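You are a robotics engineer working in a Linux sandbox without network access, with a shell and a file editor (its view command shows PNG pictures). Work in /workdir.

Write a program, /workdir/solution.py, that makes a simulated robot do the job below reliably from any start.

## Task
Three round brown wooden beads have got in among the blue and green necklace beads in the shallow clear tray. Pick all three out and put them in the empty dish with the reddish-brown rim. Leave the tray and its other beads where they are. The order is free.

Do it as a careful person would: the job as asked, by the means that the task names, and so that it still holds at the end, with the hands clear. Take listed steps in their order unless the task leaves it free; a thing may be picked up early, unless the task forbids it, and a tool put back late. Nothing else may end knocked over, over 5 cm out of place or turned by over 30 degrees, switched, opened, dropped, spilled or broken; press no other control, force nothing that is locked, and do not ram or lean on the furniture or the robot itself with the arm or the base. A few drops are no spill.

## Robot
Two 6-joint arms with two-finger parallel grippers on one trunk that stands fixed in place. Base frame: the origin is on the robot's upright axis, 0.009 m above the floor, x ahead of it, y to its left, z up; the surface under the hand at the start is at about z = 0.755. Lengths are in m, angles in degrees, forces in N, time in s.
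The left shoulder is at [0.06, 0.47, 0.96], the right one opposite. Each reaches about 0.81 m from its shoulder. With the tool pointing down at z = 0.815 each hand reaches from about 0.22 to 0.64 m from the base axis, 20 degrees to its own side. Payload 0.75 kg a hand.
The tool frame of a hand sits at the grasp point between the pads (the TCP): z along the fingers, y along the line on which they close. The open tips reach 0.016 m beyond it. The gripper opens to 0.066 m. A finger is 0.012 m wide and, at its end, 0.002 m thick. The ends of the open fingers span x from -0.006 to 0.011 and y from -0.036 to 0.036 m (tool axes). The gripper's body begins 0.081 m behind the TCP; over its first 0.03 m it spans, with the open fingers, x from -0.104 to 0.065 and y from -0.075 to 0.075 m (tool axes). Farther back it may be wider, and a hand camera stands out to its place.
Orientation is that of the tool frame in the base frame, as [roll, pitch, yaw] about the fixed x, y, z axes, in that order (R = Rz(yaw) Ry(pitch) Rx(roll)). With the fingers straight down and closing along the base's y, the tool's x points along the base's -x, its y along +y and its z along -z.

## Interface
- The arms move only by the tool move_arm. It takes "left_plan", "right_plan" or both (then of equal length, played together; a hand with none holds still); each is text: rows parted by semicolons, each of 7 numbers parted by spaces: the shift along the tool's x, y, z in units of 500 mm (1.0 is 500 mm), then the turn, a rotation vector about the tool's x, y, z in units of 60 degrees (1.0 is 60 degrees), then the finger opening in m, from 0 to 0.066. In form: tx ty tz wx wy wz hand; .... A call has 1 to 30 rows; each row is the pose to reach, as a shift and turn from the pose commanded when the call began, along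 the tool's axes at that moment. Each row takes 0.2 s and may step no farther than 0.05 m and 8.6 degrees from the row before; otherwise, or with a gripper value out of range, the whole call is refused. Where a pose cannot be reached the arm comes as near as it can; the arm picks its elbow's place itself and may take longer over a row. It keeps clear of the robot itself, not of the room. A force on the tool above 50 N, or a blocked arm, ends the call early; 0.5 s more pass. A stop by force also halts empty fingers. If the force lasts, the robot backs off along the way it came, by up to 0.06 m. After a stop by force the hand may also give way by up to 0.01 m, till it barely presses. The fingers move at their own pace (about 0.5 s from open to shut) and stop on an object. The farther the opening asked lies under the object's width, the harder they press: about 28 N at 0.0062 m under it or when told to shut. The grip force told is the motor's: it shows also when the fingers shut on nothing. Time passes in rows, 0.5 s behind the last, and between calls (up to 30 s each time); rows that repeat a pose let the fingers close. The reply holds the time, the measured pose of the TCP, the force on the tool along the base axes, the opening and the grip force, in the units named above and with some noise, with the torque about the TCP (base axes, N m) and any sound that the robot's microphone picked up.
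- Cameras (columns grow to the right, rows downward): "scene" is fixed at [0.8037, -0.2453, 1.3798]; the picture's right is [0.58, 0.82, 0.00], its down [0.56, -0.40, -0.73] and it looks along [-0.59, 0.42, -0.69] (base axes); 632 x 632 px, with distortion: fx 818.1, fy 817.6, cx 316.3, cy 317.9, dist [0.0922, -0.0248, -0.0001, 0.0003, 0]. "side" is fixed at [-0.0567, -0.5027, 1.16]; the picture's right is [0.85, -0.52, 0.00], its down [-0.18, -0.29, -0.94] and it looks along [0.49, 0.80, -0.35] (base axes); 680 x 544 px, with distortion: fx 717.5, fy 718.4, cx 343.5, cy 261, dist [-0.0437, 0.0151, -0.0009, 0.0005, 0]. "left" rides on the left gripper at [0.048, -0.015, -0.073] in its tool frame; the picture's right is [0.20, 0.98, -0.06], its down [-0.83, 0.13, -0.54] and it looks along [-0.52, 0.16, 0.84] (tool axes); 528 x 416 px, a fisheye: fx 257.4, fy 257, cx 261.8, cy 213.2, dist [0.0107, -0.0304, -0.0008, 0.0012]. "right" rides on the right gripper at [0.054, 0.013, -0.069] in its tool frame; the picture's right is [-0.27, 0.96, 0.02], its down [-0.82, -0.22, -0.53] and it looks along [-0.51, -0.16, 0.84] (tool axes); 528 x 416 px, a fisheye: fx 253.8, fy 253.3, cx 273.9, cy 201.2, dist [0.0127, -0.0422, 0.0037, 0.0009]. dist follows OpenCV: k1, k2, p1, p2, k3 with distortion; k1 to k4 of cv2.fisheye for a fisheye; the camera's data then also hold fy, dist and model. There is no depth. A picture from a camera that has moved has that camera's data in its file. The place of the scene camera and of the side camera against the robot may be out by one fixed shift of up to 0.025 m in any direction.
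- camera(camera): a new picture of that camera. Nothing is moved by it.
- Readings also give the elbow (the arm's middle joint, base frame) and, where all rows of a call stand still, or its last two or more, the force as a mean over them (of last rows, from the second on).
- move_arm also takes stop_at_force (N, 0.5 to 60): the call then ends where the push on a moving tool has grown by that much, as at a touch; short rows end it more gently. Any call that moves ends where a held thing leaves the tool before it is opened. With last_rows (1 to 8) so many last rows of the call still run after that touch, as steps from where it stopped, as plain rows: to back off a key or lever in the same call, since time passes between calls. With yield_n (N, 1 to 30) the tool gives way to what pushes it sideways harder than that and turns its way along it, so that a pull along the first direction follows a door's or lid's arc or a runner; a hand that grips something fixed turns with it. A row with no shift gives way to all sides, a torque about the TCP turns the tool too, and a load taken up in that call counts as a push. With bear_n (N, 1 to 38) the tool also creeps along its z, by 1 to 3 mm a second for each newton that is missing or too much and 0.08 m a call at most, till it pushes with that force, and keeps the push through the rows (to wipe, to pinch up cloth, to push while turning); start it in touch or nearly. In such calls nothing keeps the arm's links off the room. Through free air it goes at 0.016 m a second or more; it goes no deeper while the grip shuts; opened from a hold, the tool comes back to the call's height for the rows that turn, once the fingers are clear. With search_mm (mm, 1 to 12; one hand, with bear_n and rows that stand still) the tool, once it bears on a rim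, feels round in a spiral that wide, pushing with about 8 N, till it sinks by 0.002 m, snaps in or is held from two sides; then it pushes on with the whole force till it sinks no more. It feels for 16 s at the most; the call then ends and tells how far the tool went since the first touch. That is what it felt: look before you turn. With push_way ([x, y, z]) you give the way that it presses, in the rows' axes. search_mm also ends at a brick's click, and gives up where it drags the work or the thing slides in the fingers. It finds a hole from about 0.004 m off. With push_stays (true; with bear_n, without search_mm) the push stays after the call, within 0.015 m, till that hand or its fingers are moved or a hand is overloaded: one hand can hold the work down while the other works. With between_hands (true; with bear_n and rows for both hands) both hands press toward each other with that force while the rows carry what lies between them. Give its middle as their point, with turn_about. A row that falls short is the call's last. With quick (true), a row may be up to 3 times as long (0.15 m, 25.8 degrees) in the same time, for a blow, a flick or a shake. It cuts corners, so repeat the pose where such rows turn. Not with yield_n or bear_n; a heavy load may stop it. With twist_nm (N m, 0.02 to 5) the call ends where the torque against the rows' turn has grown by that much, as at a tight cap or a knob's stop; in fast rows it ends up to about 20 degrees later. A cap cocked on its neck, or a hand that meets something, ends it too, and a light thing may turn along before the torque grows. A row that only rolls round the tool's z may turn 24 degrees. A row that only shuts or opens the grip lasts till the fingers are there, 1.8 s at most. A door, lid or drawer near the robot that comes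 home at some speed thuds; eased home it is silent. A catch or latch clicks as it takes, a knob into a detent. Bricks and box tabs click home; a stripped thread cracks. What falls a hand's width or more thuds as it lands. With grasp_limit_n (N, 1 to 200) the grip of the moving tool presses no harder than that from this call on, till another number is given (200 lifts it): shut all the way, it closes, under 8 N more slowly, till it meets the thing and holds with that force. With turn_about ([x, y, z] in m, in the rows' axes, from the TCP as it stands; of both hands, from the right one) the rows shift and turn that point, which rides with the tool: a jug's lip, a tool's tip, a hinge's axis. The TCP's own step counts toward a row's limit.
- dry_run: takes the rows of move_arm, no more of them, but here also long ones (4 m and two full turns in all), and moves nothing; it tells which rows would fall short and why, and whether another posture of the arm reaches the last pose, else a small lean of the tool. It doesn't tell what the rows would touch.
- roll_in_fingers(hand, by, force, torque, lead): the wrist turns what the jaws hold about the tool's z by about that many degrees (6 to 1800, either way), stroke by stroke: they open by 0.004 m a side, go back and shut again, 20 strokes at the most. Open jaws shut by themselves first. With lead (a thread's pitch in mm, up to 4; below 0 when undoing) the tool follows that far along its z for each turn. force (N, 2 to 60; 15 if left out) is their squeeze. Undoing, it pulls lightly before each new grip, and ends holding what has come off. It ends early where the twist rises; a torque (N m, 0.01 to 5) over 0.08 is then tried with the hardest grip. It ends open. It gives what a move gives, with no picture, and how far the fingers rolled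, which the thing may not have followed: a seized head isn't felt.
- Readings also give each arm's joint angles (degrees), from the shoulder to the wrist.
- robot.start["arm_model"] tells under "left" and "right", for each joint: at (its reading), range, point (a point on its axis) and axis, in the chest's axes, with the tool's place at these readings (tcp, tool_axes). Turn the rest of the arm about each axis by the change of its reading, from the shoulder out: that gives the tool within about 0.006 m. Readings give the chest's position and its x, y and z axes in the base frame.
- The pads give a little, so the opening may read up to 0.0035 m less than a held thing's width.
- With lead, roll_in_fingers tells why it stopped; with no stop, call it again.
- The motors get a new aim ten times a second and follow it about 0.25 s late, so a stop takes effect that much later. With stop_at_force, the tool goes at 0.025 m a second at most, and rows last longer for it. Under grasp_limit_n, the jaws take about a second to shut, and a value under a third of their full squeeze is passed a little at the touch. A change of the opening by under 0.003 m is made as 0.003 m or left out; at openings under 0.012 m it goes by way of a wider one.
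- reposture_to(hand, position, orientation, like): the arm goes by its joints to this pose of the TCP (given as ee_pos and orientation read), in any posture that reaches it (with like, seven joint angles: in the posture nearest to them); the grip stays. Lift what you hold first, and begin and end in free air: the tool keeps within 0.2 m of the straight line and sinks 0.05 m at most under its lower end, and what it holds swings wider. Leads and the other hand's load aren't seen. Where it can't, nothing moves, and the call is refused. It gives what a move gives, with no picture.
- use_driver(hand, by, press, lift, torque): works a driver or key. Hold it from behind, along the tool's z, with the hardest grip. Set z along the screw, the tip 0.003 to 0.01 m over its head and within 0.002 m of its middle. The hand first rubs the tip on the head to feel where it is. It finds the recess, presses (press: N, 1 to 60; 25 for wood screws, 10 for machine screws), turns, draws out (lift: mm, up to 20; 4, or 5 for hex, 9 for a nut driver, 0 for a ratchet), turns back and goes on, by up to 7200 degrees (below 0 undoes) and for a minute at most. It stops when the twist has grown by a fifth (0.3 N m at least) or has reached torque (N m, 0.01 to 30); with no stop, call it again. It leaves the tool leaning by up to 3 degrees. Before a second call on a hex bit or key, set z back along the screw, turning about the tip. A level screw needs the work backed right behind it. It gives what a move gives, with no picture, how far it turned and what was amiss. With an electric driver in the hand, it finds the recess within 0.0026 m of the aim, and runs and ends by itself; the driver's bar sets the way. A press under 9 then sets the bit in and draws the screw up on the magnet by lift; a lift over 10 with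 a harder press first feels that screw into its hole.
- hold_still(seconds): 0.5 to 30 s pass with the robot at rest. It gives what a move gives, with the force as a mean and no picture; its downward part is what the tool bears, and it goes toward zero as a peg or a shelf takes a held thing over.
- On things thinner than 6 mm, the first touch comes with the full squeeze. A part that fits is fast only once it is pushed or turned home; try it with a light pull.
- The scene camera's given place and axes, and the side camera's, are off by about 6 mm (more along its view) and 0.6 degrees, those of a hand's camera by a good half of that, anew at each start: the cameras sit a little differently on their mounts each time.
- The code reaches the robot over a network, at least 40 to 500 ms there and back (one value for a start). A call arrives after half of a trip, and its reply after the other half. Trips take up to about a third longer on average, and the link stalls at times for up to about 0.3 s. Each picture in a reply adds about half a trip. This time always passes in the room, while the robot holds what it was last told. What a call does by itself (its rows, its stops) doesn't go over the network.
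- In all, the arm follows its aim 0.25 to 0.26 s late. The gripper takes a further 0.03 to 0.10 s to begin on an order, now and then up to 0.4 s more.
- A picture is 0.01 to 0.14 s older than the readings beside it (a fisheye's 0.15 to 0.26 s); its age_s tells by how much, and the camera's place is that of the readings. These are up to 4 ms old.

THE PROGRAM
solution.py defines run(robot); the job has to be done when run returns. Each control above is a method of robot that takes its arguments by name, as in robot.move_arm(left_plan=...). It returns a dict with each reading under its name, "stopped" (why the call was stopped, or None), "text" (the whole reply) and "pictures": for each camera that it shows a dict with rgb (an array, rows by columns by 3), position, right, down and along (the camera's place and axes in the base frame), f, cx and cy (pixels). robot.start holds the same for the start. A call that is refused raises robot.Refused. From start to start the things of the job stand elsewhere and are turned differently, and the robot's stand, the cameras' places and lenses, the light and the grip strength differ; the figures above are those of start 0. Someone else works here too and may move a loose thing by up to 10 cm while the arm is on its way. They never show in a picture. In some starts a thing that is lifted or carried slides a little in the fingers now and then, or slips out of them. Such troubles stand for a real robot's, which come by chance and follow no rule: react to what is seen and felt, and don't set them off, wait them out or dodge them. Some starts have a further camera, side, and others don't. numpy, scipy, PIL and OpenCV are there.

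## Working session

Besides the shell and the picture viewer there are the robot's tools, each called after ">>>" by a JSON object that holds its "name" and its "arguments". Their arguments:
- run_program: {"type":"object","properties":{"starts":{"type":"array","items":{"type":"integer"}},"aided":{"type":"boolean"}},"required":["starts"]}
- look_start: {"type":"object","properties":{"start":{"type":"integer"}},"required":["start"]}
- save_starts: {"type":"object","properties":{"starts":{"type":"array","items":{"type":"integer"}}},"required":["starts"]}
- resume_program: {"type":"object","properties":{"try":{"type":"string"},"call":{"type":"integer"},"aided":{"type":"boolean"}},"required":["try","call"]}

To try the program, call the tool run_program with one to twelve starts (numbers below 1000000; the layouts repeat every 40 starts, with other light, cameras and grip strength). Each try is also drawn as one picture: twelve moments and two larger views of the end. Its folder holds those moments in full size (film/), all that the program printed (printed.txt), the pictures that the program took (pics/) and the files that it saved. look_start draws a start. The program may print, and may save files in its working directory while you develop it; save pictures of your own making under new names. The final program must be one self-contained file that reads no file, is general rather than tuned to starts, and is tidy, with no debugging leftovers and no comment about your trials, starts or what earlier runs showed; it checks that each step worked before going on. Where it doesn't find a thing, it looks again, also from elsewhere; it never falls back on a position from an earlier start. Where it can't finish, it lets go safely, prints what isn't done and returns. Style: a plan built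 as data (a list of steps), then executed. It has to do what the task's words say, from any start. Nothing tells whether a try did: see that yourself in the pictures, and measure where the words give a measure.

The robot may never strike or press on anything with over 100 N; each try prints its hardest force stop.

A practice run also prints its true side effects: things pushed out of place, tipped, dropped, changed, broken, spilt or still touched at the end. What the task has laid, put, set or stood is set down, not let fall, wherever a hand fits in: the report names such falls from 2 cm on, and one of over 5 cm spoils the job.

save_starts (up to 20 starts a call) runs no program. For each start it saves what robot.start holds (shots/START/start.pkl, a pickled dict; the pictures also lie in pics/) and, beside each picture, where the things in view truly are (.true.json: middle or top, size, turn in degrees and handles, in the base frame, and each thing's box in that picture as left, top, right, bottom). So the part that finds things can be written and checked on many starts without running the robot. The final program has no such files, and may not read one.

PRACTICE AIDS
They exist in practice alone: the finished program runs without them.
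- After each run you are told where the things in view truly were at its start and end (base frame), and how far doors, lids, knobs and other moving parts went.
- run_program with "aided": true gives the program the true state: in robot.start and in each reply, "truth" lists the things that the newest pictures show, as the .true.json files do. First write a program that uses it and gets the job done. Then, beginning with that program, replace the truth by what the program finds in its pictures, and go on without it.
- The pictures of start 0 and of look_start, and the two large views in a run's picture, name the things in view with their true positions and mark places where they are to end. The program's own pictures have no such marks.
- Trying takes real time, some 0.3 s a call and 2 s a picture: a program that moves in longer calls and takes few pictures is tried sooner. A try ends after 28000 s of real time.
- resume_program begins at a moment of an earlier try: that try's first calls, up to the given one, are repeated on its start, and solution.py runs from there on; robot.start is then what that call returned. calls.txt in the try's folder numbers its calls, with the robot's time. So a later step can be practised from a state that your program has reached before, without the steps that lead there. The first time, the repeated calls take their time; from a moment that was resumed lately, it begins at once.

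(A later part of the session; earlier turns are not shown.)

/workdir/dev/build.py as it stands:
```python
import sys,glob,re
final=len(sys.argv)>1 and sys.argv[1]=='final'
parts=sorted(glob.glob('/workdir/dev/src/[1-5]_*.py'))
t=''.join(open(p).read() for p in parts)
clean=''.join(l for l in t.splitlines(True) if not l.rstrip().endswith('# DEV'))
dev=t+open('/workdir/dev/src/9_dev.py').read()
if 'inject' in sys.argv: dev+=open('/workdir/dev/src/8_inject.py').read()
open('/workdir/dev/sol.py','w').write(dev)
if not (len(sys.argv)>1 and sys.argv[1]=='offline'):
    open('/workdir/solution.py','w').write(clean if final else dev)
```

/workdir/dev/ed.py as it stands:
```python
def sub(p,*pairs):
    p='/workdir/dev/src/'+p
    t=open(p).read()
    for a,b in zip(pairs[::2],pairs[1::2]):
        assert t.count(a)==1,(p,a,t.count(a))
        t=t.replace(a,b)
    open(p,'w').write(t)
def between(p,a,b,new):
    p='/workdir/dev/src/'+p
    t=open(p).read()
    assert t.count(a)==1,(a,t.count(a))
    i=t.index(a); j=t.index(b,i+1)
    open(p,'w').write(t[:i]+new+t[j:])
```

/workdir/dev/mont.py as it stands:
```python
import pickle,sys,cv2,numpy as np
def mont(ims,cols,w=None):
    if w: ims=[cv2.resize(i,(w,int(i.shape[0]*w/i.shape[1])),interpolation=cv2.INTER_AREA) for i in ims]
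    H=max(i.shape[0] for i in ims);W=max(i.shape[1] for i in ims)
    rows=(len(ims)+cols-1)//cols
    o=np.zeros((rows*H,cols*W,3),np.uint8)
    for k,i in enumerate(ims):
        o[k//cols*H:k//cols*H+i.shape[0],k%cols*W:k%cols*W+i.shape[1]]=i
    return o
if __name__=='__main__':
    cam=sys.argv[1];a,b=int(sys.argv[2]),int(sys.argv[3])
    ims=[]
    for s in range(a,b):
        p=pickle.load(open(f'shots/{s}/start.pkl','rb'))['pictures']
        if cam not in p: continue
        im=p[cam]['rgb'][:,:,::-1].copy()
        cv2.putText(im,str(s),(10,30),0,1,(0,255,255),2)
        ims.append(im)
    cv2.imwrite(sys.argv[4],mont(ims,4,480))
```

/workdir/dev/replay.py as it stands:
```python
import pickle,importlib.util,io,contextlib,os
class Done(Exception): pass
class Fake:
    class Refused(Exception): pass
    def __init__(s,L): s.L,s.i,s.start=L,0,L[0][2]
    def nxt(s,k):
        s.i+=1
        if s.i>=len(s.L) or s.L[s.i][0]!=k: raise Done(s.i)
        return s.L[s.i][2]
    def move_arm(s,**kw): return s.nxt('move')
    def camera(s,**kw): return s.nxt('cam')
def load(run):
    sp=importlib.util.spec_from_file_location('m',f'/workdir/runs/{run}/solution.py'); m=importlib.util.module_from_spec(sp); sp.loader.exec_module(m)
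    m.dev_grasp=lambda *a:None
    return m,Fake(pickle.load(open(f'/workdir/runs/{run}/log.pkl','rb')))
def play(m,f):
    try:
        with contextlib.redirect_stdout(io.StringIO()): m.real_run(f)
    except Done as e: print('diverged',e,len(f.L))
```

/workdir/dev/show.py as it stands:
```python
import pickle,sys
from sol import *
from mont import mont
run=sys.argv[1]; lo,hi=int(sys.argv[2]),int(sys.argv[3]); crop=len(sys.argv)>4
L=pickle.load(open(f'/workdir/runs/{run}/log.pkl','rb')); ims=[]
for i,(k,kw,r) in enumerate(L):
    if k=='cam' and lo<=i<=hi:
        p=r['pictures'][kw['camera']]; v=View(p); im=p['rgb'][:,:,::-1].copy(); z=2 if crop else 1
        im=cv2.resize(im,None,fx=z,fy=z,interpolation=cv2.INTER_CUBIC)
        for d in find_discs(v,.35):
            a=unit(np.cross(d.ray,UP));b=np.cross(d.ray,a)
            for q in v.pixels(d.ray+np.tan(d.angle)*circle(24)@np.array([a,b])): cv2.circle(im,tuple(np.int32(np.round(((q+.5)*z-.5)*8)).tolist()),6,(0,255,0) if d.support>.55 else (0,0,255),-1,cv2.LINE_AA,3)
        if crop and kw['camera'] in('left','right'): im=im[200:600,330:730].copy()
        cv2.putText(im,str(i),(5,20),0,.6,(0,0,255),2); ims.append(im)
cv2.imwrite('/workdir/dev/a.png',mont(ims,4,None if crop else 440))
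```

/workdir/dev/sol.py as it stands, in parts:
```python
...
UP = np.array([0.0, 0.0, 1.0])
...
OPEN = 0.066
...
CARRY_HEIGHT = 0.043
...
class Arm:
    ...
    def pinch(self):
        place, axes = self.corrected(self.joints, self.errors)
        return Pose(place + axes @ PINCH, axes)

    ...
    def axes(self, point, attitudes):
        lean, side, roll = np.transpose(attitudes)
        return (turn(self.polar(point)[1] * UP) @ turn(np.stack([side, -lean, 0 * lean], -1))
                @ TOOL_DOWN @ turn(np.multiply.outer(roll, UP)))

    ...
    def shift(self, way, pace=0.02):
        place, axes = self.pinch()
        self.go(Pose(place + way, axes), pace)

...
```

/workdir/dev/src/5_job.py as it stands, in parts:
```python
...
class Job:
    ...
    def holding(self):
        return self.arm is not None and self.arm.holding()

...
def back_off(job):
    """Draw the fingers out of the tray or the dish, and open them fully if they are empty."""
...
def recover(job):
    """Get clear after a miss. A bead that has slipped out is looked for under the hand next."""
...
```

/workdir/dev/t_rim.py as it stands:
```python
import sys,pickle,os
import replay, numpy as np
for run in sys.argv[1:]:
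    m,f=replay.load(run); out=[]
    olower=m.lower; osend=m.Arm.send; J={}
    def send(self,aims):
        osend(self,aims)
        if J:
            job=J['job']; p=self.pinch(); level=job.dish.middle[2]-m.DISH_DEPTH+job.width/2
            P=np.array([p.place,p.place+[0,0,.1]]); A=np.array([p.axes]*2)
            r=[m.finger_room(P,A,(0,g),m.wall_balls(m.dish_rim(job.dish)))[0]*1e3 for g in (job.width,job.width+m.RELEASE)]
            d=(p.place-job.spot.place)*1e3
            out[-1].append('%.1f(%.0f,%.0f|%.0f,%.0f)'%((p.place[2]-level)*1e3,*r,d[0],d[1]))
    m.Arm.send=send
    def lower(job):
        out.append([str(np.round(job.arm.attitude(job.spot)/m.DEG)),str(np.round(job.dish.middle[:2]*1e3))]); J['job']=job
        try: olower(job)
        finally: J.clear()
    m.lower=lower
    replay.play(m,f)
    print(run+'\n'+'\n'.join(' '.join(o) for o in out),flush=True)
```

```bash
cd /workdir/dev; for r in 700032 4242 150030 20417; do grep -h "^PINCH\|^rose\|^gap" /workdir/runs/027_start$r/debug.txt | cut -c1-12 | tr '\n' ' '; echo; done; python t_rim.py 027_start700032; python show.py 027_start4242 76 150
```

```text
gap 17.7 rose -0.24 PINCH 0.0310 gap 20.5 rose 0.53 gap 19.0 rose -0.03 PINCH 0.0288 gap 20.5 rose 0.53 gap 18.0 rose -0.37 
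gap 16.2 rose -0.21 PINCH 0.0299 gap 18.0 PINCH 0.0317 gap 18.0 rose 0.61 gap 16.5 rose -0.56 PINCH 0.0272 gap 17.7 rose 0.54 gap 16.5 rose -0.22 
gap 18.2 rose -0.52 PINCH 0.0301 gap 20.1 rose 0.76 gap 19.5 rose -0.58 PINCH 0.0336 gap 19.5 rose 0.43 gap 19.8 rose -0.03 
PINCH 0.0349 gap 18.5 rose 0.55 gap 16.3 rose -0.18 PINCH 0.0261 gap 17.5 rose 0.48 gap 16.3 rose -0.07 PINCH 0.0288 gap 18.0 rose 0.52 gap 16.1 rose -0.40 
027_start700032
[ 46.  -6. -30.] [ 512. -132.] 12.1(-1,-2|-1,1) 12.1(-1,-2|-1,1)
[ 46.  -6. -30.] [ 512. -131.] 11.2(-1,-3|-2,1) 11.2(-1,-2|-2,1)
[ 46.  -6. -30.] [ 516. -129.] 14.3(0,-2|1,-0) 13.2(-1,-3|2,-0) 10.3(-3,-5|2,0) 10.3(-3,-5|2,0)
```

View /workdir/dev/a.png

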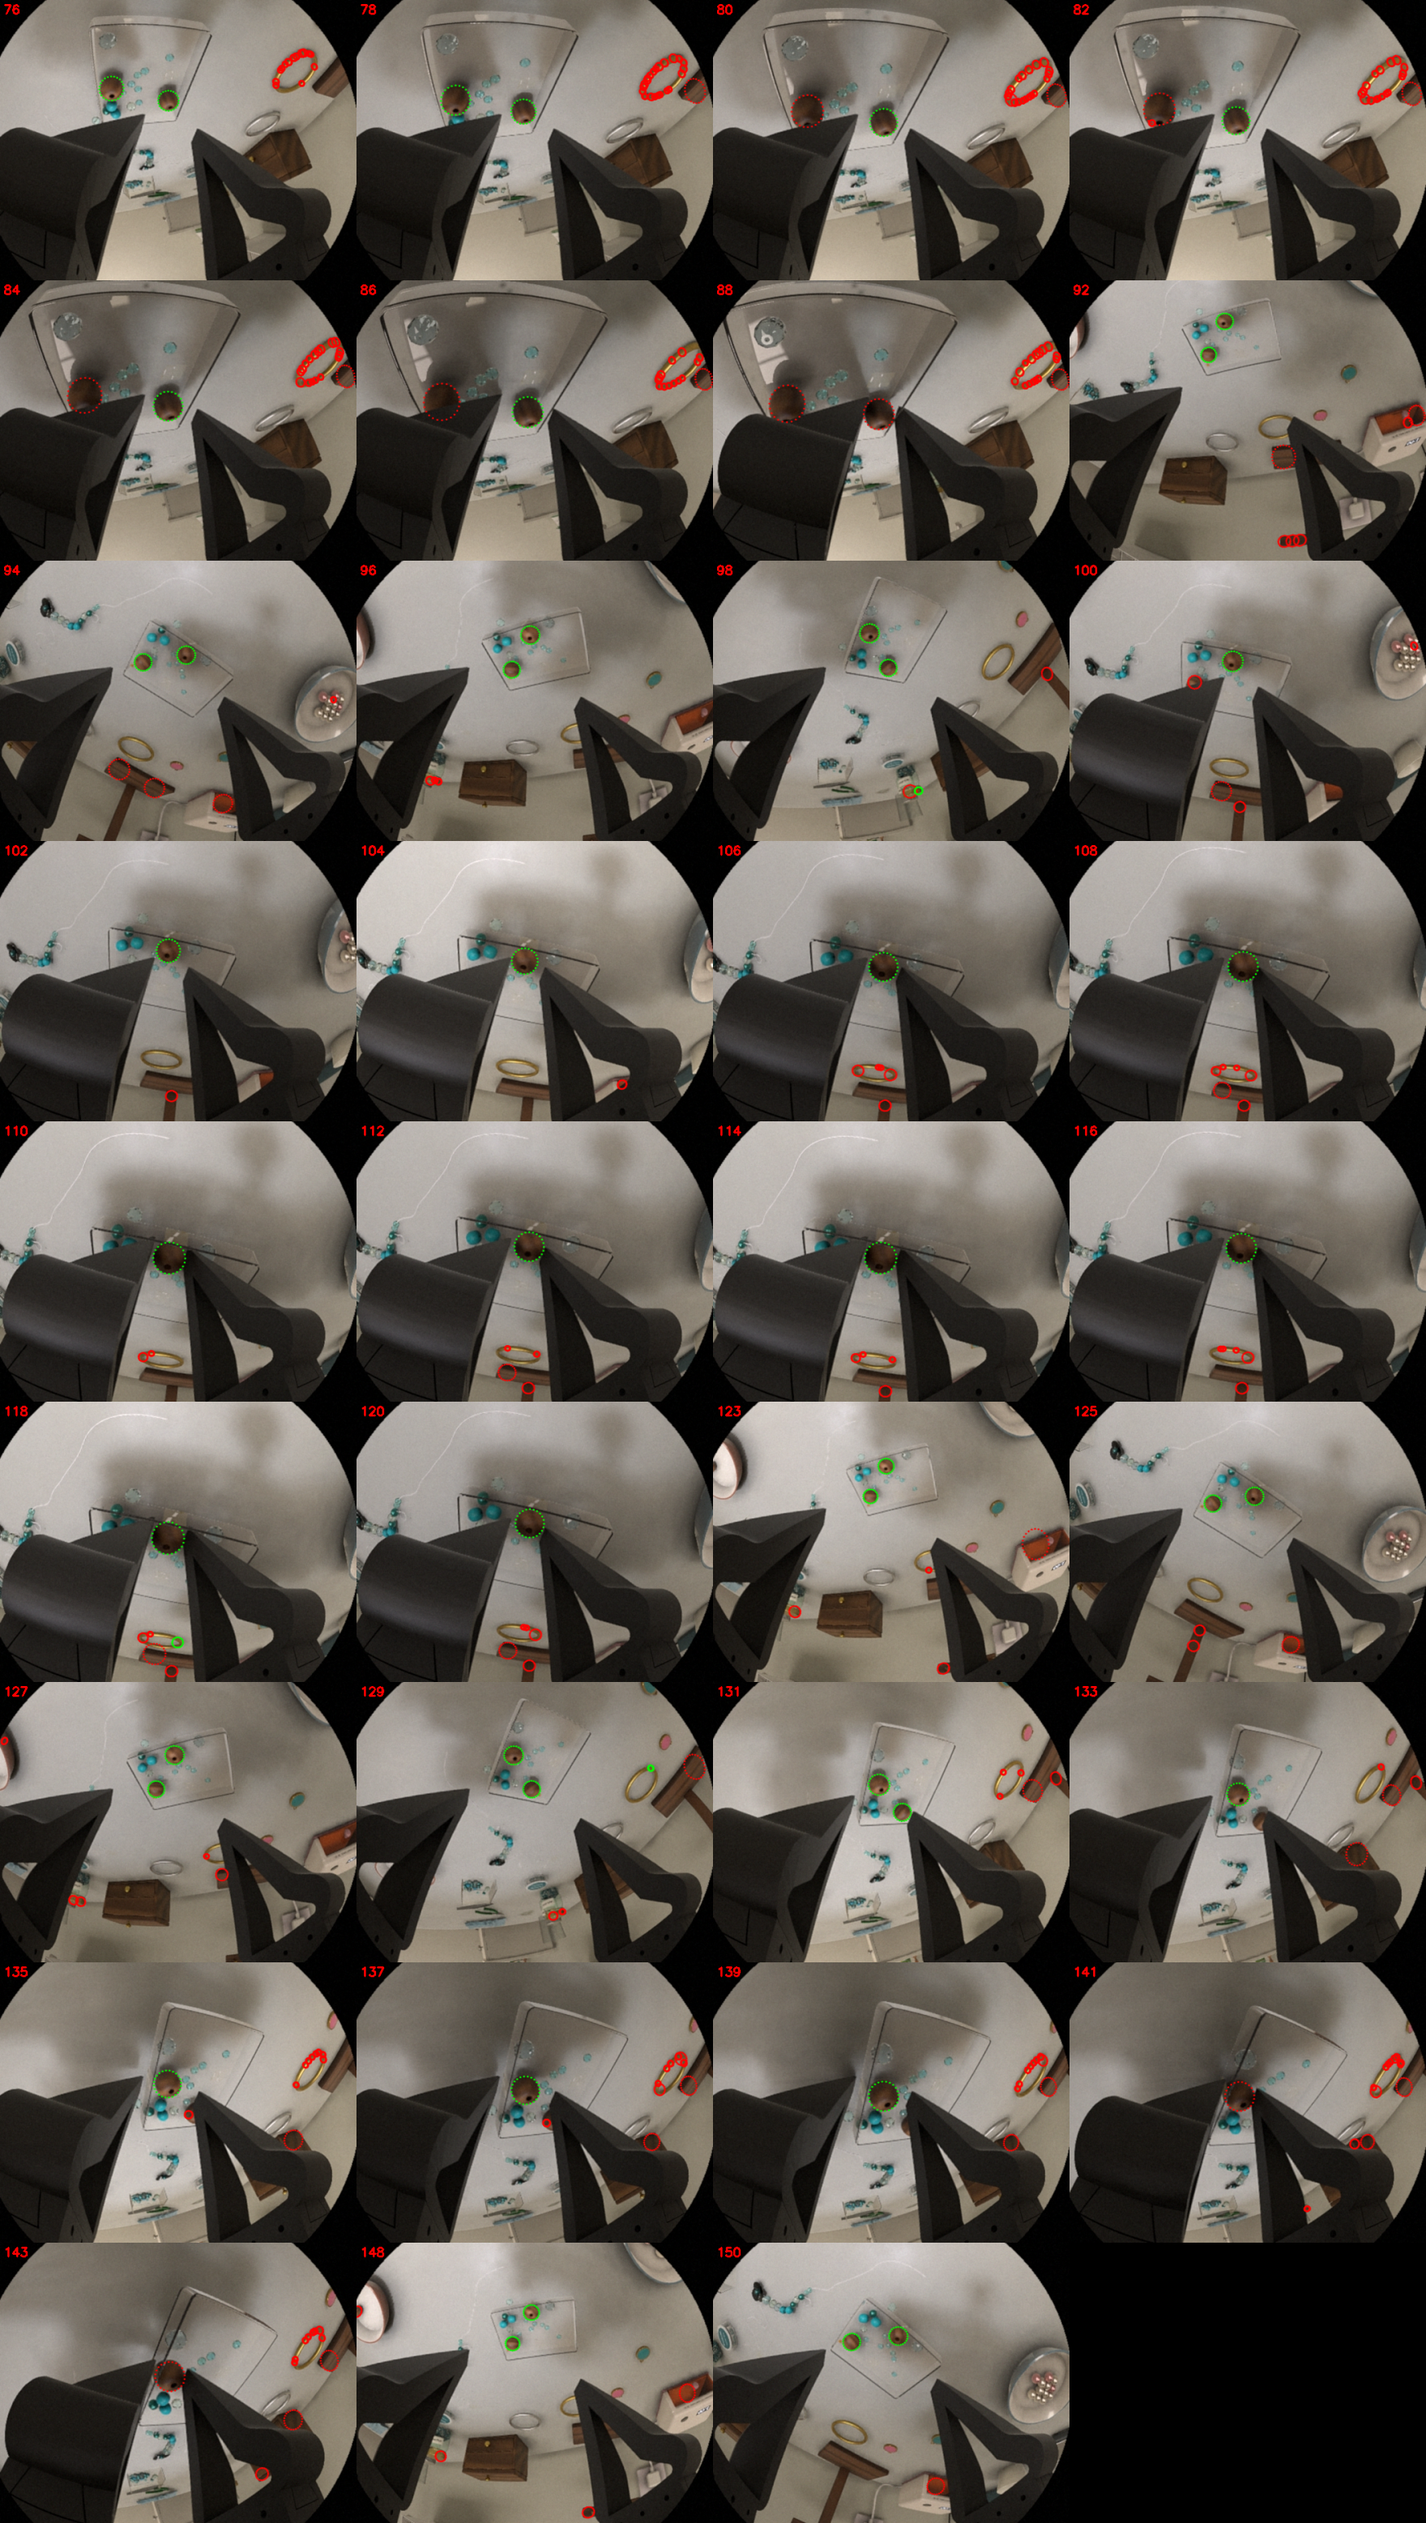

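```bash
cd /workdir/dev; grep -A14 "== close in 9[0-9]" /workdir/runs/027_start4242/debug.txt | cut -c1-150; python jl.py 027_start4242 99 121; grep -n "^==" /workdir/runs/027_start700032/debug.txt | tail -6| tr '\n' ' '; python - <<'E'
import pickle,numpy as np
L=pickle.load(open('/workdir/runs/027_start700032/log.pkl','rb'))
for i,(k,kw,r) in enumerate(L):
    if 186<=i:
        d=[t for t in r.get('truth',[]) if 'sorting' in str(t)]
        print(i,k,r.get('left_ee_pos'),r.get('left_contact_force'),r.get('left_finger_gap'),[ (t.get('centre') or t.get('top')) for t in d][:1] if k=='cam' else '')
E
python jl.py 027_start700032 188 198
```

```text
== close in 97
    sight [0.1 0.2 0. ]     sight [0. 0. 0.] standoff 0.03 miss [-0.  -0.  -0.3] att [ 0.2 -0.4  0.1] [-1  1 -1  1  1  1]
    sight [-0.7 -0.3 -0.4] standoff 0.015 miss [-1.2 -0.2  0.8] att [ 0.2 -0.7  0.1] [-1  1 -1  1  1 -1]
    sight [0.2 0.  0.1] standoff 0.007 miss [-0.3  0.2 -1.2] att [ 0.2 -0.6  0.1] [-1  1 -1  1  1 -1]
    sight [-0.  -1.3  0.1] standoff 0.0 miss [2.6 0.9 1.3] att [-0.6  0.2 -0.3] [-1  1 -1  1 -1 -1]
    sight [ 0.1  1.  -0.1] standoff 0.0 miss [-1.7 -0.6 -5.2] att [-0.3 -0.3  0.1] [-1  1  1  1 -1  1]
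    sight [-0.7  0.8 -0.5] standoff 0.0 miss [1.1 1.  4.5] att [-0.3 -0.9  0.2] [-1  1 -1  1  1 -1]
    sight [ 0.2 -0.5  0.2] standoff 0.0 miss [-2.3 -1.3 -4.1] att [-0.2 -0.9 -0.3] [-1  1  1  1 -1 -1]
    sight [ 0.2 -0.1  0.1] standoff 0.0 miss [1.  0.4 2.3] att [-0.3 -0.6  0.1] [-1  1 -1  1  1  1]
    sight [ 0.1 -0.2  0.1] standoff 0.0 miss [-1.8 -1.3 -5.1] att [-0.4 -0.4  0.1] [-1  1  1  1 -1 -1]
    sight [-0.2  0.4 -0.2] standoff 0.0 miss [2.8 1.1 6.2] att [-0.3 -0.5  0.1] [-1  1 -1  1  1 -1]
close in: the fingers do not settle on the bead
== recover 119
== survey 121
nearby [ 0.5047 -0.0074  0.74  ]
 99 daim [ -1.07   7.91  -8.34  -0.65   9.31] dq [ -0.85   5.43  -8.05  -0.73   9.74] lead [ -0.12   0.13   0.48   0.01  -0.62   0.16] creep [ -0.01  -0.04  -0.04  -0.08   0.06]
101 daim [ -0.00   3.78  -3.47   0.89  -0.31] dq [ -0.01   4.04  -3.98   0.51  -0.13] lead [ -0.11  -0.13   0.99   0.39  -0.80   0.04] creep [ -0.03  -0.04   0.07  -0.08  -0.04]
103 daim [ -0.00   2.42  -2.04   0.01  -0.25] dq [  0.06   2.27  -1.83   0.13  -0.18] lead [ -0.17   0.02   0.78   0.27  -0.87  -0.50] creep [  0.03  -0.12   0.19  -0.02  -0.12]
105 daim [ -0.03   1.66  -1.65   0.01  -0.16] dq [ -0.01   2.04  -2.25  -0.01   0.04] lead [ -0.19  -0.37   1.38   0.29  -1.07  -0.65] creep [ -0.03   0.07  -0.17  -0.01   0.10]
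107 daim [ -0.03   0.52   0.13   0.01  -1.55] dq [ -0.08   0.88  -0.90   0.27  -1.00] lead [ -0.14  -0.72   2.41   0.03  -1.61  -0.21] creep [ -0.02  -0.17   0.29  -0.00  -0.18]
109 daim [ -0.00  -0.03   1.22   0.15  -0.01] dq [ -0.02   0.03   1.29   0.09  -0.73] lead [ -0.13  -0.78   2.34   0.10  -0.89   0.11] creep [ -0.03  -0.02   0.03   0.02  -0.08]
111 daim [ -0.02   0.09  -2.11  -0.00   1.88] dq [ -0.09  -0.20  -1.54   0.23   2.24] lead [ -0.06  -0.49   1.77  -0.14  -1.26  -0.37] creep [ -0.03  -0.04   0.06   0.03  -0.01]
113 daim [ -0.02  -0.04   1.86  -0.00  -1.69] dq [  0.02   0.31   1.12  -0.07  -1.35] lead [ -0.10  -0.84   2.51  -0.07  -1.60  -0.09] creep [ -0.00  -0.01  -0.03  -0.01   0.01]
115 daim [  0.00   0.08  -1.86  -0.00   1.23] dq [ -0.00  -0.19  -0.96  -0.07   0.79] lead [ -0.09  -0.57   1.61  -0.00  -1.16   0.23] creep [ -0.01   0.01  -0.09   0.01   0.08]
117 daim [ -0.00  -0.05   1.41   0.04  -1.05] dq [ -0.00  -0.09   1.75   0.02  -1.83] lead [ -0.09  -0.52   1.26   0.01  -0.38  -0.21] creep [  0.00  -0.01  -0.04  -0.04  -0.00]
119 daim [  0.00   0.16  -2.24   0.05   1.81] dq [ -0.01  -0.14  -2.09  -0.05   2.28] lead [ -0.08  -0.22   1.11   0.11  -0.85  -0.41] creep [ -0.01   0.11  -0.24  -0.05   0.15]
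121 daim [ -0.33  -8.28   1.99   0.04   4.42] dq [ -0.27  -5.43   1.21   0.12   4.55] lead [ -0.13  -3.06   1.89   0.03  -0.99  -0.32] creep [  0.00   0.00   0.00   0.00   0.00]
143:== lift 178 145:== carry 182 148:== lower 188 151:== let go 193 152:== confirm 195 157:== withdraw 198 186 move [0.5829, -0.0174, 0.8416] [-20.8, 19.3, 3.5] 0.018 
187 move [0.5477, -0.0656, 0.8372] [-12.7, 14.2, 4.5] 0.018 
188 move [0.5048, -0.1128, 0.8372] [5.6, -7.9, 4.4] 0.018 
189 cam None None None [[0.527, -0.125, 0.777]]
190 move [0.5058, -0.1131, 0.8093] [-20.8, 22.6, 6.7] 0.018 
191 move [0.5061, -0.113, 0.8082] [7.7, -10.5, 5.1] 0.018 
192 move [0.506, -0.1125, 0.8053] [-13.8, 15.7, 7.2] 0.018 
193 move [0.506, -0.1125, 0.8053] [-13.2, 14.0, 8.6] 0.018 
194 move [0.5056, -0.1124, 0.8036] [-20.3, 21.4, 7.0] 0.026 
195 move [0.5065, -0.0834, 0.8493] [17.5, -20.7, -7.1] 0.026 
196 move [0.4827, -0.0845, 0.8797] [-16.4, 24.0, -0.7] 0.066 
197 cam None None None [[0.528, -0.111, 0.777]]
198 move [0.484, -0.0817, 0.8897] [18.1, -23.7, -2.0] 0.066 
199 cam None None None [[0.528, -0.111, 0.777]]
200 move [0.3779, 0.0699, 1.1198] [-1.6, 1.6, -8.9] 0.066 
201 move [0.3082, 0.484, 1.1107] [10.8, -1.1, 6.4] 0.066 
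188 daim [  4.60   1.43  -0.95   3.37  -3.23] dq [  4.69   1.07  -0.49   3.14  -3.81] lead [  0.04   0.28   0.09   0.58  -0.17  -0.36] creep [  0.02   0.00  -0.04   0.00   0.00]
190 daim [ -0.33   3.03  -0.12   1.62  -2.32] dq [ -0.19   3.26  -1.14   1.53  -1.76] lead [ -0.11   0.05   1.10   0.67  -0.73  -0.53] creep [  0.00   0.00   0.00   0.00   0.00]
191 daim [  0.00   0.26  -0.02   0.12  -0.23] dq [ -0.01   0.03   0.25   0.05  -0.49] lead [ -0.10   0.28   0.82   0.74  -0.46  -0.55] creep [  0.00   0.00   0.00   0.00   0.00]
192 daim [  0.00   0.26  -0.03   0.12  -0.22] dq [ -0.04   0.28  -0.09   0.21   0.04] lead [ -0.05   0.26   0.89   0.64  -0.72  -0.48] creep [  0.00   0.00   0.00   0.00   0.00]
193 daim [  0.00   0.00   0.00   0.00   0.00] dq [  0.00   0.00   0.00   0.00   0.00] lead [ -0.05   0.26   0.89   0.64  -0.72  -0.48] creep [  0.00   0.00   0.00   0.00   0.00]
194 daim [  0.00   0.00   0.00   0.00   0.00] dq [ -0.03   0.18  -0.10   0.36   0.11] lead [ -0.03   0.08   0.98   0.29  -0.83  -0.17] creep [  0.00   0.00   0.00   0.00   0.00]
195 daim [ -2.02 -13.61  12.48   3.46   0.45] dq [ -1.92 -10.67  11.79   3.15   0.47] lead [ -0.12  -2.86   1.68   0.60  -0.86  -0.22] creep [  0.00   0.00   0.00   0.00   0.00]
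196 daim [  4.60   1.71  -9.48 -19.53  17.21] dq [  4.22  -1.56  -6.83 -18.62  15.90] lead [  0.25   0.41  -0.97  -0.31   0.45   0.53] creep [  0.00   0.13  -0.32   0.11   0.18]
198 daim [ -0.41  -2.17  -1.95  -0.31   4.10] dq [  0.02   0.46  -3.45  -0.77   4.96] lead [ -0.17  -2.22   0.52   0.15  -0.41  -0.25] creep [ -0.01   0.09  -0.19   0.15   0.29]
```

```bash
cd /workdir/dev; python - <<'E'
from ed import *
between('5_job.py','def back_off(job):','def recover(job):','''def back_off(job):
    """Raise the fingers out of the tray or the dish in the plane of their pads, draw them back,
    and open them fully if they are empty."""
    arm = job.arm
    _, closing, fingers = arm.pinch().axes.T
    clear = CARRY_HEIGHT if job.holding() else CARRY_HEIGHT + 0.015
    for way, height in ((UP - closing[2] * closing, 0.03), (-fingers, clear)):
        rise = job.group[2] + height - arm.pinch().place[2]
        if rise > 0.005:
            arm.shift(way * rise / way[2], pace=0.008)
    if not job.holding():
        arm.opening = OPEN


''')
E
python build.py
```

```text
(no output)
```

>>> {"name": "run_program", "arguments": {"starts": [700032,700004,700018,452204], "aided": true}}

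```text
start 700032: the program ran to its end; ended at 267 s after 157 calls; force stops 0; side effects: none; picture: runs/028_start700032/film.png
truly, at the start (base frame, m): wooden bead middle [0.688, 0.213, 0.783], turned 179.0 degrees; sorting dish top [0.524, -0.128, 0.777], turned 166.0 degrees; wooden bead middle [0.708, 0.174, 0.783], turned -178.0 degrees; wooden bead middle [0.671, 0.157, 0.783], turned -73.0 degrees; bead tray middle [0.698, 0.189, 0.781], turned -164.0 degrees; sorting dish middle [0.524, -0.128, 0.786], turned 166.0 degrees; large pearl bead middle [0.583, 0.274, 0.783], turned -8.0 degrees; large pearl bead middle [0.593, 0.282, 0.783], turned 66.0 degrees; large pearl bead middle [0.59, 0.294, 0.783], turned -45.0 degrees; large pearl bead middle [0.605, 0.265, 0.783], turned 140.0 degrees; pearl dish middle [0.598, 0.283, 0.786], turned -119.0 degrees; large pearl bead middle [0.604, 0.278, 0.783], turned 177.0 degrees; large pearl bead middle [0.602, 0.29, 0.783], turned -146.0 degrees; large pearl bead middle [0.599, 0.302, 0.783], turned -8.0 degrees; large pearl bead middle [0.616, 0.273, 0.783], turned -82.0 degrees; large pearl bead middle [0.614, 0.286, 0.783], turned -45.0 degrees
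truly, at the end (base frame, m): wooden bead middle [0.534, -0.084, 0.786], turned -145.0 degrees; sorting dish top [0.528, -0.11, 0.777], turned 165.0 degrees; wooden bead middle [0.512, -0.075, 0.786], turned 134.0 degrees; wooden bead middle [0.546, -0.099, 0.786], turned -82.0 degrees; bead tray middle [0.697, 0.185, 0.781], turned -165.0 degrees; power key of the scale middle [0.517, 0.515, 0.793], slid to -0.0 (shut 0.0, open 0.002); tare key of the scale middle [0.538, 0.444, 0.793], slid to -0.0 (shut 0.0, open 0.002); bead scale middle [0.574, 0.493, 0.785], turned -74.0 degrees
truly, parts that move: power key of the scale slides from 0 (shut) to 2 (open) mm: -0 at the start, -0 to -0 on the way, -0 at the end; tare key of the scale slides from 0 (shut) to 2 (open) mm: -0 at the start, -0 to -0 on the way, -0 at the end
Done: all three wooden beads lie in the dish.
SUMMARY calls 158 time 267.2 cpu 16 []

start 700004: the program ran to its end; ended at 283 s after 168 calls; force stops 0; side effects: none; picture: runs/028_start700004/film.png
truly, at the start (base frame, m): wooden bead middle [0.667, 0.123, 0.796], turned 11.0 degrees; sorting dish top [0.458, -0.067, 0.789], turned 42.0 degrees; wooden bead middle [0.651, 0.081, 0.796], turned 130.0 degrees; wooden bead middle [0.632, 0.097, 0.796], turned 130.0 degrees; bead tray middle [0.656, 0.099, 0.793], turned 147.0 degrees; sorting dish middle [0.458, -0.067, 0.798], turned 42.0 degrees; large pearl bead middle [0.564, 0.26, 0.795], turned 0.0 degrees; large pearl bead middle [0.572, 0.269, 0.795], turned 74.0 degrees; large pearl bead middle [0.568, 0.282, 0.795], turned -37.0 degrees; pearl dish middle [0.578, 0.272, 0.798], turned -111.0 degrees; large pearl bead middle [0.588, 0.255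, 0.795], turned 148.0 degrees; large pearl bead middle [0.585, 0.267, 0.795], turned -175.0 degrees; large pearl bead middle [0.581, 0.28, 0.795], turned -138.0 degrees; large pearl bead middle [0.576, 0.292, 0.795], turned 0.0 degrees; large pearl bead middle [0.598, 0.265, 0.795], turned -74.0 degrees; large pearl bead middle [0.593, 0.277, 0.795], turned -37.0 degrees
truly, at the end (base frame, m): wooden bead middle [0.461, -0.066, 0.798], turned -109.0 degrees; sorting dish top [0.461, -0.071, 0.789], turned 42.0 degrees; wooden bead middle [0.485, -0.072, 0.798], turned 148.0 degrees; wooden bead middle [0.459, -0.098, 0.798], turned 145.0 degrees; bead tray middle [0.659, 0.098, 0.793], turned 149.0 degrees; power key of the scale middle [0.564, 0.52, 0.805], slid to -0.0 (shut 0.0, open 0.002); tare key of the scale middle [0.62, 0.467, 0.805], slid to -0.0 (shut 0.0, open 0.002)
truly, parts that move: power key of the scale slides from 0 (shut) to 2 (open) mm: -0 at the start, -0 to -0 on the way, -0 at the end; tare key of the scale slides from 0 (shut) to 2 (open) mm: -0 at the start, -0 to -0 on the way, -0 at the end
Done: all three wooden beads lie in the dish.
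SUMMARY calls 169 time 282.6 cpu 17 []

start 700018: the program ran to its end; ended at 289 s after 166 calls; force stops 0; side effects: none; picture: runs/028_start700018/film.png
truly, at the start (base frame, m): wooden bead middle [0.446, 0.046, 0.735], turned 63.0 degrees; sorting dish top [0.279, -0.179, 0.729], turned -13.0 degrees; wooden bead middle [0.428, 0.09, 0.735], turned -141.0 degrees; wooden bead middle [0.473, 0.074, 0.735], turned -159.0 degrees; bead tray middle [0.452, 0.069, 0.732], turned -23.0 degrees; faceted bead middle [0.425, -0.24, 0.731], turned -53.0 degrees; bead box middle [0.407, -0.254, 0.739], turned -53.0 degrees; pearl bead middle [0.401, -0.234, 0.73], turned 31.0 degrees; crystal bead middle [0.432, -0.253, 0.73], turned -53.0 degrees; pearl bead middle [0.401, -0.242, 0.73], turned -43.0 degrees; pearl bead middle [0.406, -0.248, 0.73], turned 95.0 degrees; pearl bead middle [0.392, -0.232, 0.73], turned 58.0 degrees; speckled bead middle [0.399, -0.252, 0.731], turned 58.0 degrees; crystal bead middle [0.393, -0.244, 0.73], turned 95.0 degrees; pearl bead middle [0.439, -0.265, 0.73], turned -53.0 degrees; faceted bead middle [0.382, -0.231, 0.731], turned 21.0 degrees
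truly, at the end (base frame, m): wooden bead middle [0.275, -0.176, 0.738], turned 139.0 degrees; sorting dish top [0.286, -0.172, 0.729], turned -12.0 degrees; wooden bead middle [0.279, -0.194, 0.737], turned -141.0 degrees; wooden bead middle [0.261, -0.191, 0.737], turned -159.0 degrees; bead tray middle [0.453, 0.069, 0.732], turned -23.0 degrees; lid middle [0.546, 0.586, 0.89], turned -38.0 degrees; power key of the scale middle [0.4, 0.415, 0.743], slid to -0.0 (shut 0.0, open 0.001); chain-nose pliers middle [0.391, -0.464, 0.729], turned -47.0 degrees; tweezers middle [0.349, -0.383, 0.73], turned -26.0 degrees; arm of the pliers middle [0.398, -0.439, 0.729], turned to 0.0 degrees (shut 0.0, open 30.0); leaf of the tweezers middle [0.345, -0.376, 0.73], turned to -0.0 degrees (shut 0.0, open 5.0); tare key of the scale middle [0.399, 0.347, 0.743], slid to -0.0 (shut 0.0, open 0.001); bead scale middle [0.443, 0.381, 0.736], turned -90.0 degrees; bottle of distilled water middle [0.546, 0.586, 0.81], turned -38.0 degrees; faceted bead middle [0.389, -0.272, 0.731], turned 21.0 degrees; polishing cloth middle [0.4, -0.663, 0.727], its own corners [[0.321, -0.584, 0.731], [0.317, -0.745, 0.726], [0.483, -0.746, 0.728], [0.482, -0.579, 0.726]], 96% lying open
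truly, parts that move: arm of the pliers turns from 0 (shut) to 30 (open) degrees: 0 at the start, 0 to 0 on the way, 0 at the end; leaf of the tweezers turns from 0 (shut) to 5 (open) degrees: -0 at the start, -0 to -0 on the way, -0 at the end; power key of the scale slides from 0 (shut) to 1 (open) mm: -0 at the start, -0 to -0 on the way, -0 at the end; tare key of the scale slides from 0 (shut) to 1 (open) mm: -0 at the start, -0 to -0 on the way, -0 at the end
Done: all three wooden beads lie in the dish.
SUMMARY calls 167 time 289.1 cpu 19 []

start 452204: the program ran to its end; ended at 310 s after 165 calls; force stops 0; side effects: none; picture: runs/028_start452204/film.png
truly, at the start (base frame, m): wooden bead middle [0.667, 0.123, 0.796], turned 11.0 degrees; sorting dish top [0.458, -0.067, 0.789], turned 42.0 degrees; wooden bead middle [0.651, 0.081, 0.796], turned 130.0 degrees; wooden bead middle [0.632, 0.097, 0.796], turned 130.0 degrees; bead tray middle [0.656, 0.099, 0.793], turned 147.0 degrees; sorting dish middle [0.458, -0.067, 0.798], turned 42.0 degrees; large pearl bead middle [0.563, 0.26, 0.795], turned 0.0 degrees; large pearl bead middle [0.572, 0.27, 0.795], turned 74.0 degrees; large pearl bead middle [0.568, 0.282, 0.795], turned -37.0 degrees; pearl dish middle [0.578, 0.272, 0.798], turned -111.0 degrees; large pearl bead middle [0.585, 0.267, 0.795], turned -175.0 degrees; large pearl bead middle [0.58, 0.28, 0.795], turned -138.0 degrees; large pearl bead middle [0.576, 0.292, 0.795], turned 0.0 degrees; large pearl bead middle [0.598, 0.265, 0.795], turned -74.0 degrees; large pearl bead middle [0.593, 0.278, 0.795], turned -37.0 degrees; large pearl bead middle [0.589, 0.29, 0.795], turned -74.0 degrees
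truly, at the end (base frame, m): wooden bead middle [0.452, -0.062, 0.798], turned -93.0 degrees; sorting dish top [0.459, -0.068, 0.789], turned 42.0 degrees; wooden bead middle [0.485, -0.062, 0.798], turned 52.0 degrees; wooden bead middle [0.459, -0.095, 0.798], turned 117.0 degrees; bead tray middle [0.658, 0.098, 0.793], turned 146.0 degrees; power key of the scale middle [0.564, 0.52, 0.805], slid to -0.0 (shut 0.0, open 0.002); tare key of the scale middle [0.62, 0.467, 0.805], slid to -0.0 (shut 0.0, open 0.002); lid middle [0.591, 0.775, 0.968], turned -56.0 degrees
truly, parts that move: power key of the scale slides from 0 (shut) to 2 (open) mm: -0 at the start, -0 to -0 on the way, -0 at the end; tare key of the scale slides from 0 (shut) to 2 (open) mm: -0 at the start, -0 to -0 on the way, -0 at the end
Done: all three wooden beads lie in the dish.
SUMMARY calls 166 time 309.6 cpu 16 []
```

```bash
cd /workdir/dev; for r in 700032 700004 700018 452204; do grep -h "^room\|^rose\|^gap" /workdir/runs/028_start$r/debug.txt | cut -c1-26 | tr '\n' ' '; echo; done; python t_rim.py 028_start700032;  python - <<'E'
import pickle,numpy as np
L=pickle.load(open('/workdir/runs/028_start700032/log.pkl','rb'))
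near=False
for i,(k,kw,r) in enumerate(L):
    if k=='move': near=r['left_ee_pos'][1]<-0.03
    if near and i>40:
        d=[t for t in r.get('truth',[]) if 'sorting' in str(t)]
        print(i,k,r.get('left_ee_pos'),r.get('left_contact_force'),r.get('left_finger_gap'),[ (t.get('centre') or t.get('top')) for t in d][:1] if k=='cam' else '')
E
python show.py 028_start700004 135 156 crop
```

```text
room [3.8, 3.0, 0.7] gap 17.7 rose -0.10 room [1.3, -0.7, 30.3] gap 18.2 rose -0.40 room [-0.9, 2.4, 1000.0] gap 18.5 rose -0.17 
room [3.0, 3.1, 3.2] gap 18.9 rose -0.65 room [2.1, 3.2, 10.6] gap 18.9 rose -0.60 room [2.6, -1.7, 1000.0] gap 19.6 rose -0.35 
room [6.5, 6.3, 17.2] gap 16.2 rose -0.40 room [3.7, 4.6, 20.8] gap 16.2 rose -0.08 room [2.3, 1.8, 1000.0] gap 16.5 rose -0.35 
room [3.3, 1.2, 10.4] gap 18.5 rose -0.18 room [0.1, 3.3, 18.0] gap 19.0 rose -0.07 room [0.4, -0.3, 1000.0] gap 19.5 rose -0.29 
028_start700032
[ 46.  -6. -30.] [ 513. -132.] 12.1(-0,-2|-0,1) 12.1(-0,-2|-0,1)
[ 50.   6. -45.] [ 514. -129.] 11.8(-2,-4|-2,1) 11.8(-2,-4|-2,1)
[ 48.  -6. -30.] [ 513. -120.] 13.5(-1,-3|-2,-1) 13.0(-2,-3|-1,-1) 13.1(-2,-3|-1,-1)
53 move [0.5749, -0.0431, 0.8378] [6.7, -4.9, 2.8] 0.0177 
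54 move [0.5274, -0.0895, 0.833] [-21.1, 24.9, 2.5] 0.0177 
55 move [0.4873, -0.1311, 0.8415] [-13.2, 18.5, 3.7] 0.0177 
56 cam None None None [[0.524, -0.128, 0.777]]
57 move [0.4831, -0.1309, 0.808] [3.1, -2.8, 5.4] 0.0177 
58 move [0.4831, -0.1309, 0.808] [2.8, -3.9, 5.5] 0.0177 
59 move [0.4824, -0.1318, 0.8084] [-3.6, 4.7, 6.0] 0.0265 
60 move [0.487, -0.1254, 0.8237] [20.2, -28.0, -8.3] 0.0267 
61 move [0.4723, -0.0964, 0.853] [17.8, -22.8, -5.2] 0.0267 
62 move [0.4823, -0.0908, 0.8819] [-13.5, 19.3, 0.0] 0.0658 
63 cam None None None [[0.523, -0.126, 0.777]]
64 move [0.4769, -0.0907, 0.8835] [2.0, -2.8, -5.8] 0.0658 
65 cam None None None [[0.523, -0.126, 0.777]]
103 move [0.55, -0.075, 0.8425] [-2.8, 4.2, 3.6] 0.018 
104 move [0.5095, -0.1233, 0.839] [-9.8, 18.4, 5.2] 0.018 
105 cam None None None [[0.523, -0.126, 0.777]]
106 move [0.5043, -0.123, 0.8107] [-1.8, 1.9, 6.5] 0.018 
107 move [0.5043, -0.123, 0.8107] [-1.7, 1.5, 7.0] 0.018 
108 move [0.5043, -0.1233, 0.8102] [2.9, -6.4, 5.4] 0.027 
109 move [0.5088, -0.1147, 0.8245] [17.0, -27.1, -9.3] 0.027 
110 move [0.4799, -0.0867, 0.862] [10.7, -21.1, -8.4] 0.027 
111 move [0.4806, -0.0881, 0.8805] [-19.2, 25.1, -1.0] 0.066 
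112 cam None None None [[0.525, -0.118, 0.777]]
113 move [0.4802, -0.0856, 0.8827] [-8.8, 11.4, -4.8] 0.066 
114 cam None None None [[0.525, -0.118, 0.777]]
143 move [0.567, -0.0582, 0.8432] [3.0, -3.9, 3.5] 0.0177 
144 move [0.5241, -0.1017, 0.8317] [1.7, -1.9, 3.7] 0.0177 
145 cam None None None [[0.525, -0.118, 0.777]]
146 move [0.5241, -0.1043, 0.8102] [-19.9, 20.4, 6.8] 0.0177 
147 move [0.5248, -0.1043, 0.8096] [-16.6, 15.9, 6.1] 0.0177 
148 move [0.525, -0.1046, 0.8098] [-20.5, 22.0, 4.7] 0.0177 
149 move [0.526, -0.1042, 0.8103] [-16.9, 18.4, 6.0] 0.0265 
150 move [0.531, -0.0963, 0.8278] [19.4, -21.8, -8.1] 0.0267 
151 move [0.5134, -0.0725, 0.8569] [18.8, -22.2, -5.9] 0.0267 
152 move [0.484, -0.0787, 0.8846] [-19.1, 25.7, -0.7] 0.0658 
153 cam None None None [[0.528, -0.11, 0.777]]
154 move [0.4824, -0.0796, 0.8851] [14.5, -21.4, -2.1] 0.0658 
155 cam None None None [[0.528, -0.11, 0.777]]
```

View /workdir/dev/a.png

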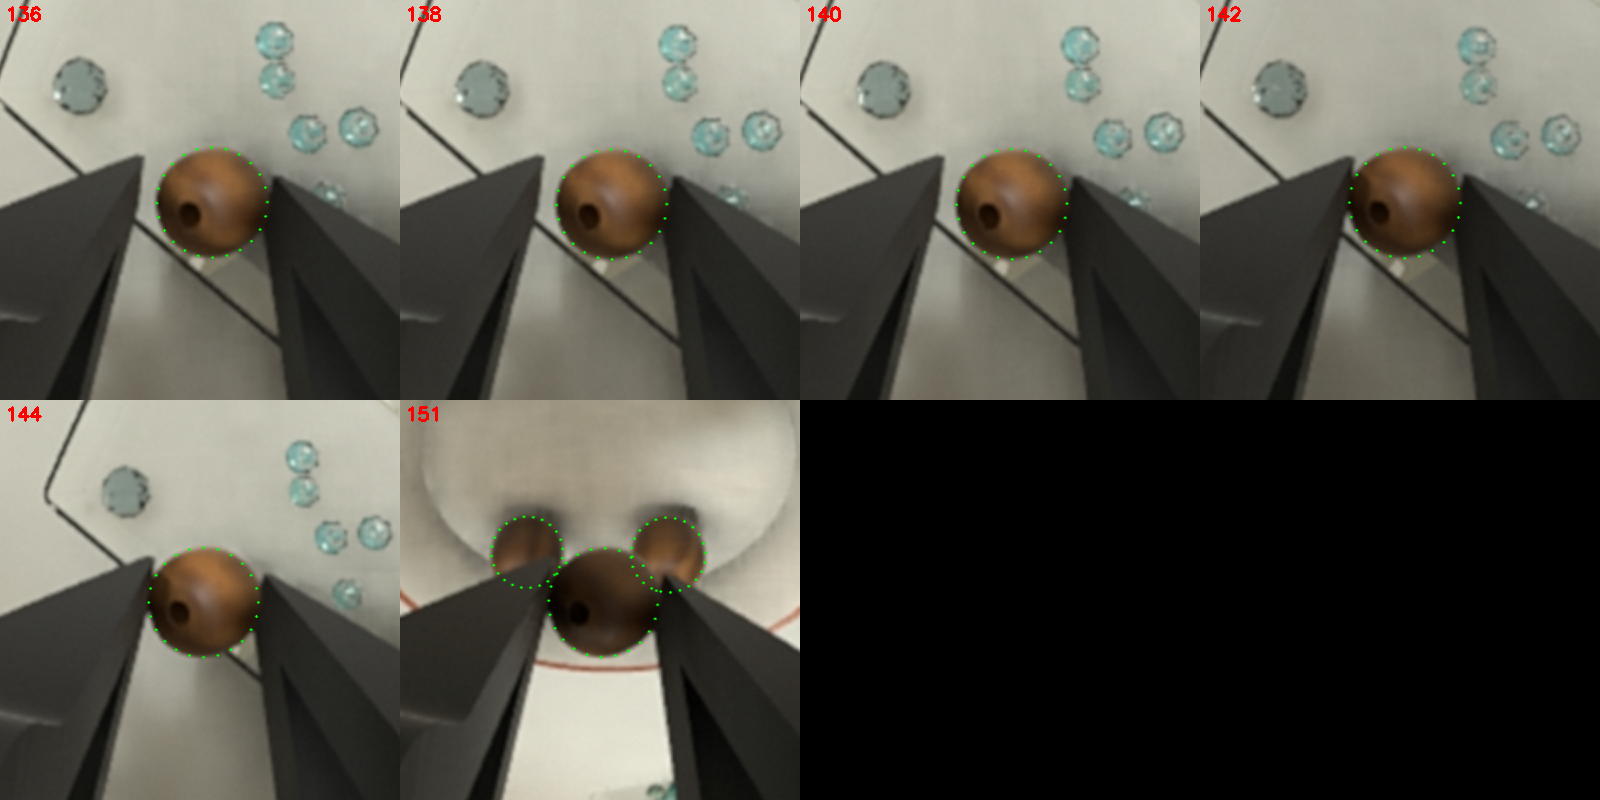

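```bash
cd /workdir/dev; python - <<'E'
from ed import *
between('5_job.py','def back_off(job):','def recover(job):','''def back_off(job):
    """Raise the fingers out of the tray or the dish, draw them back, and open them fully if they are empty."""
    arm = job.arm
    clear = CARRY_HEIGHT if job.holding() else CARRY_HEIGHT + 0.015
    for way, height in ((UP, 0.03), (-arm.pinch().axes[:, 2], clear)):
        rise = job.group[2] + height - arm.pinch().place[2]
        if rise > 0.005:
            arm.shift(way * rise / way[2], pace=0.008)
    if not job.holding():
        arm.opening = OPEN


''')
E
python build.py
```

```text
(no output)
```

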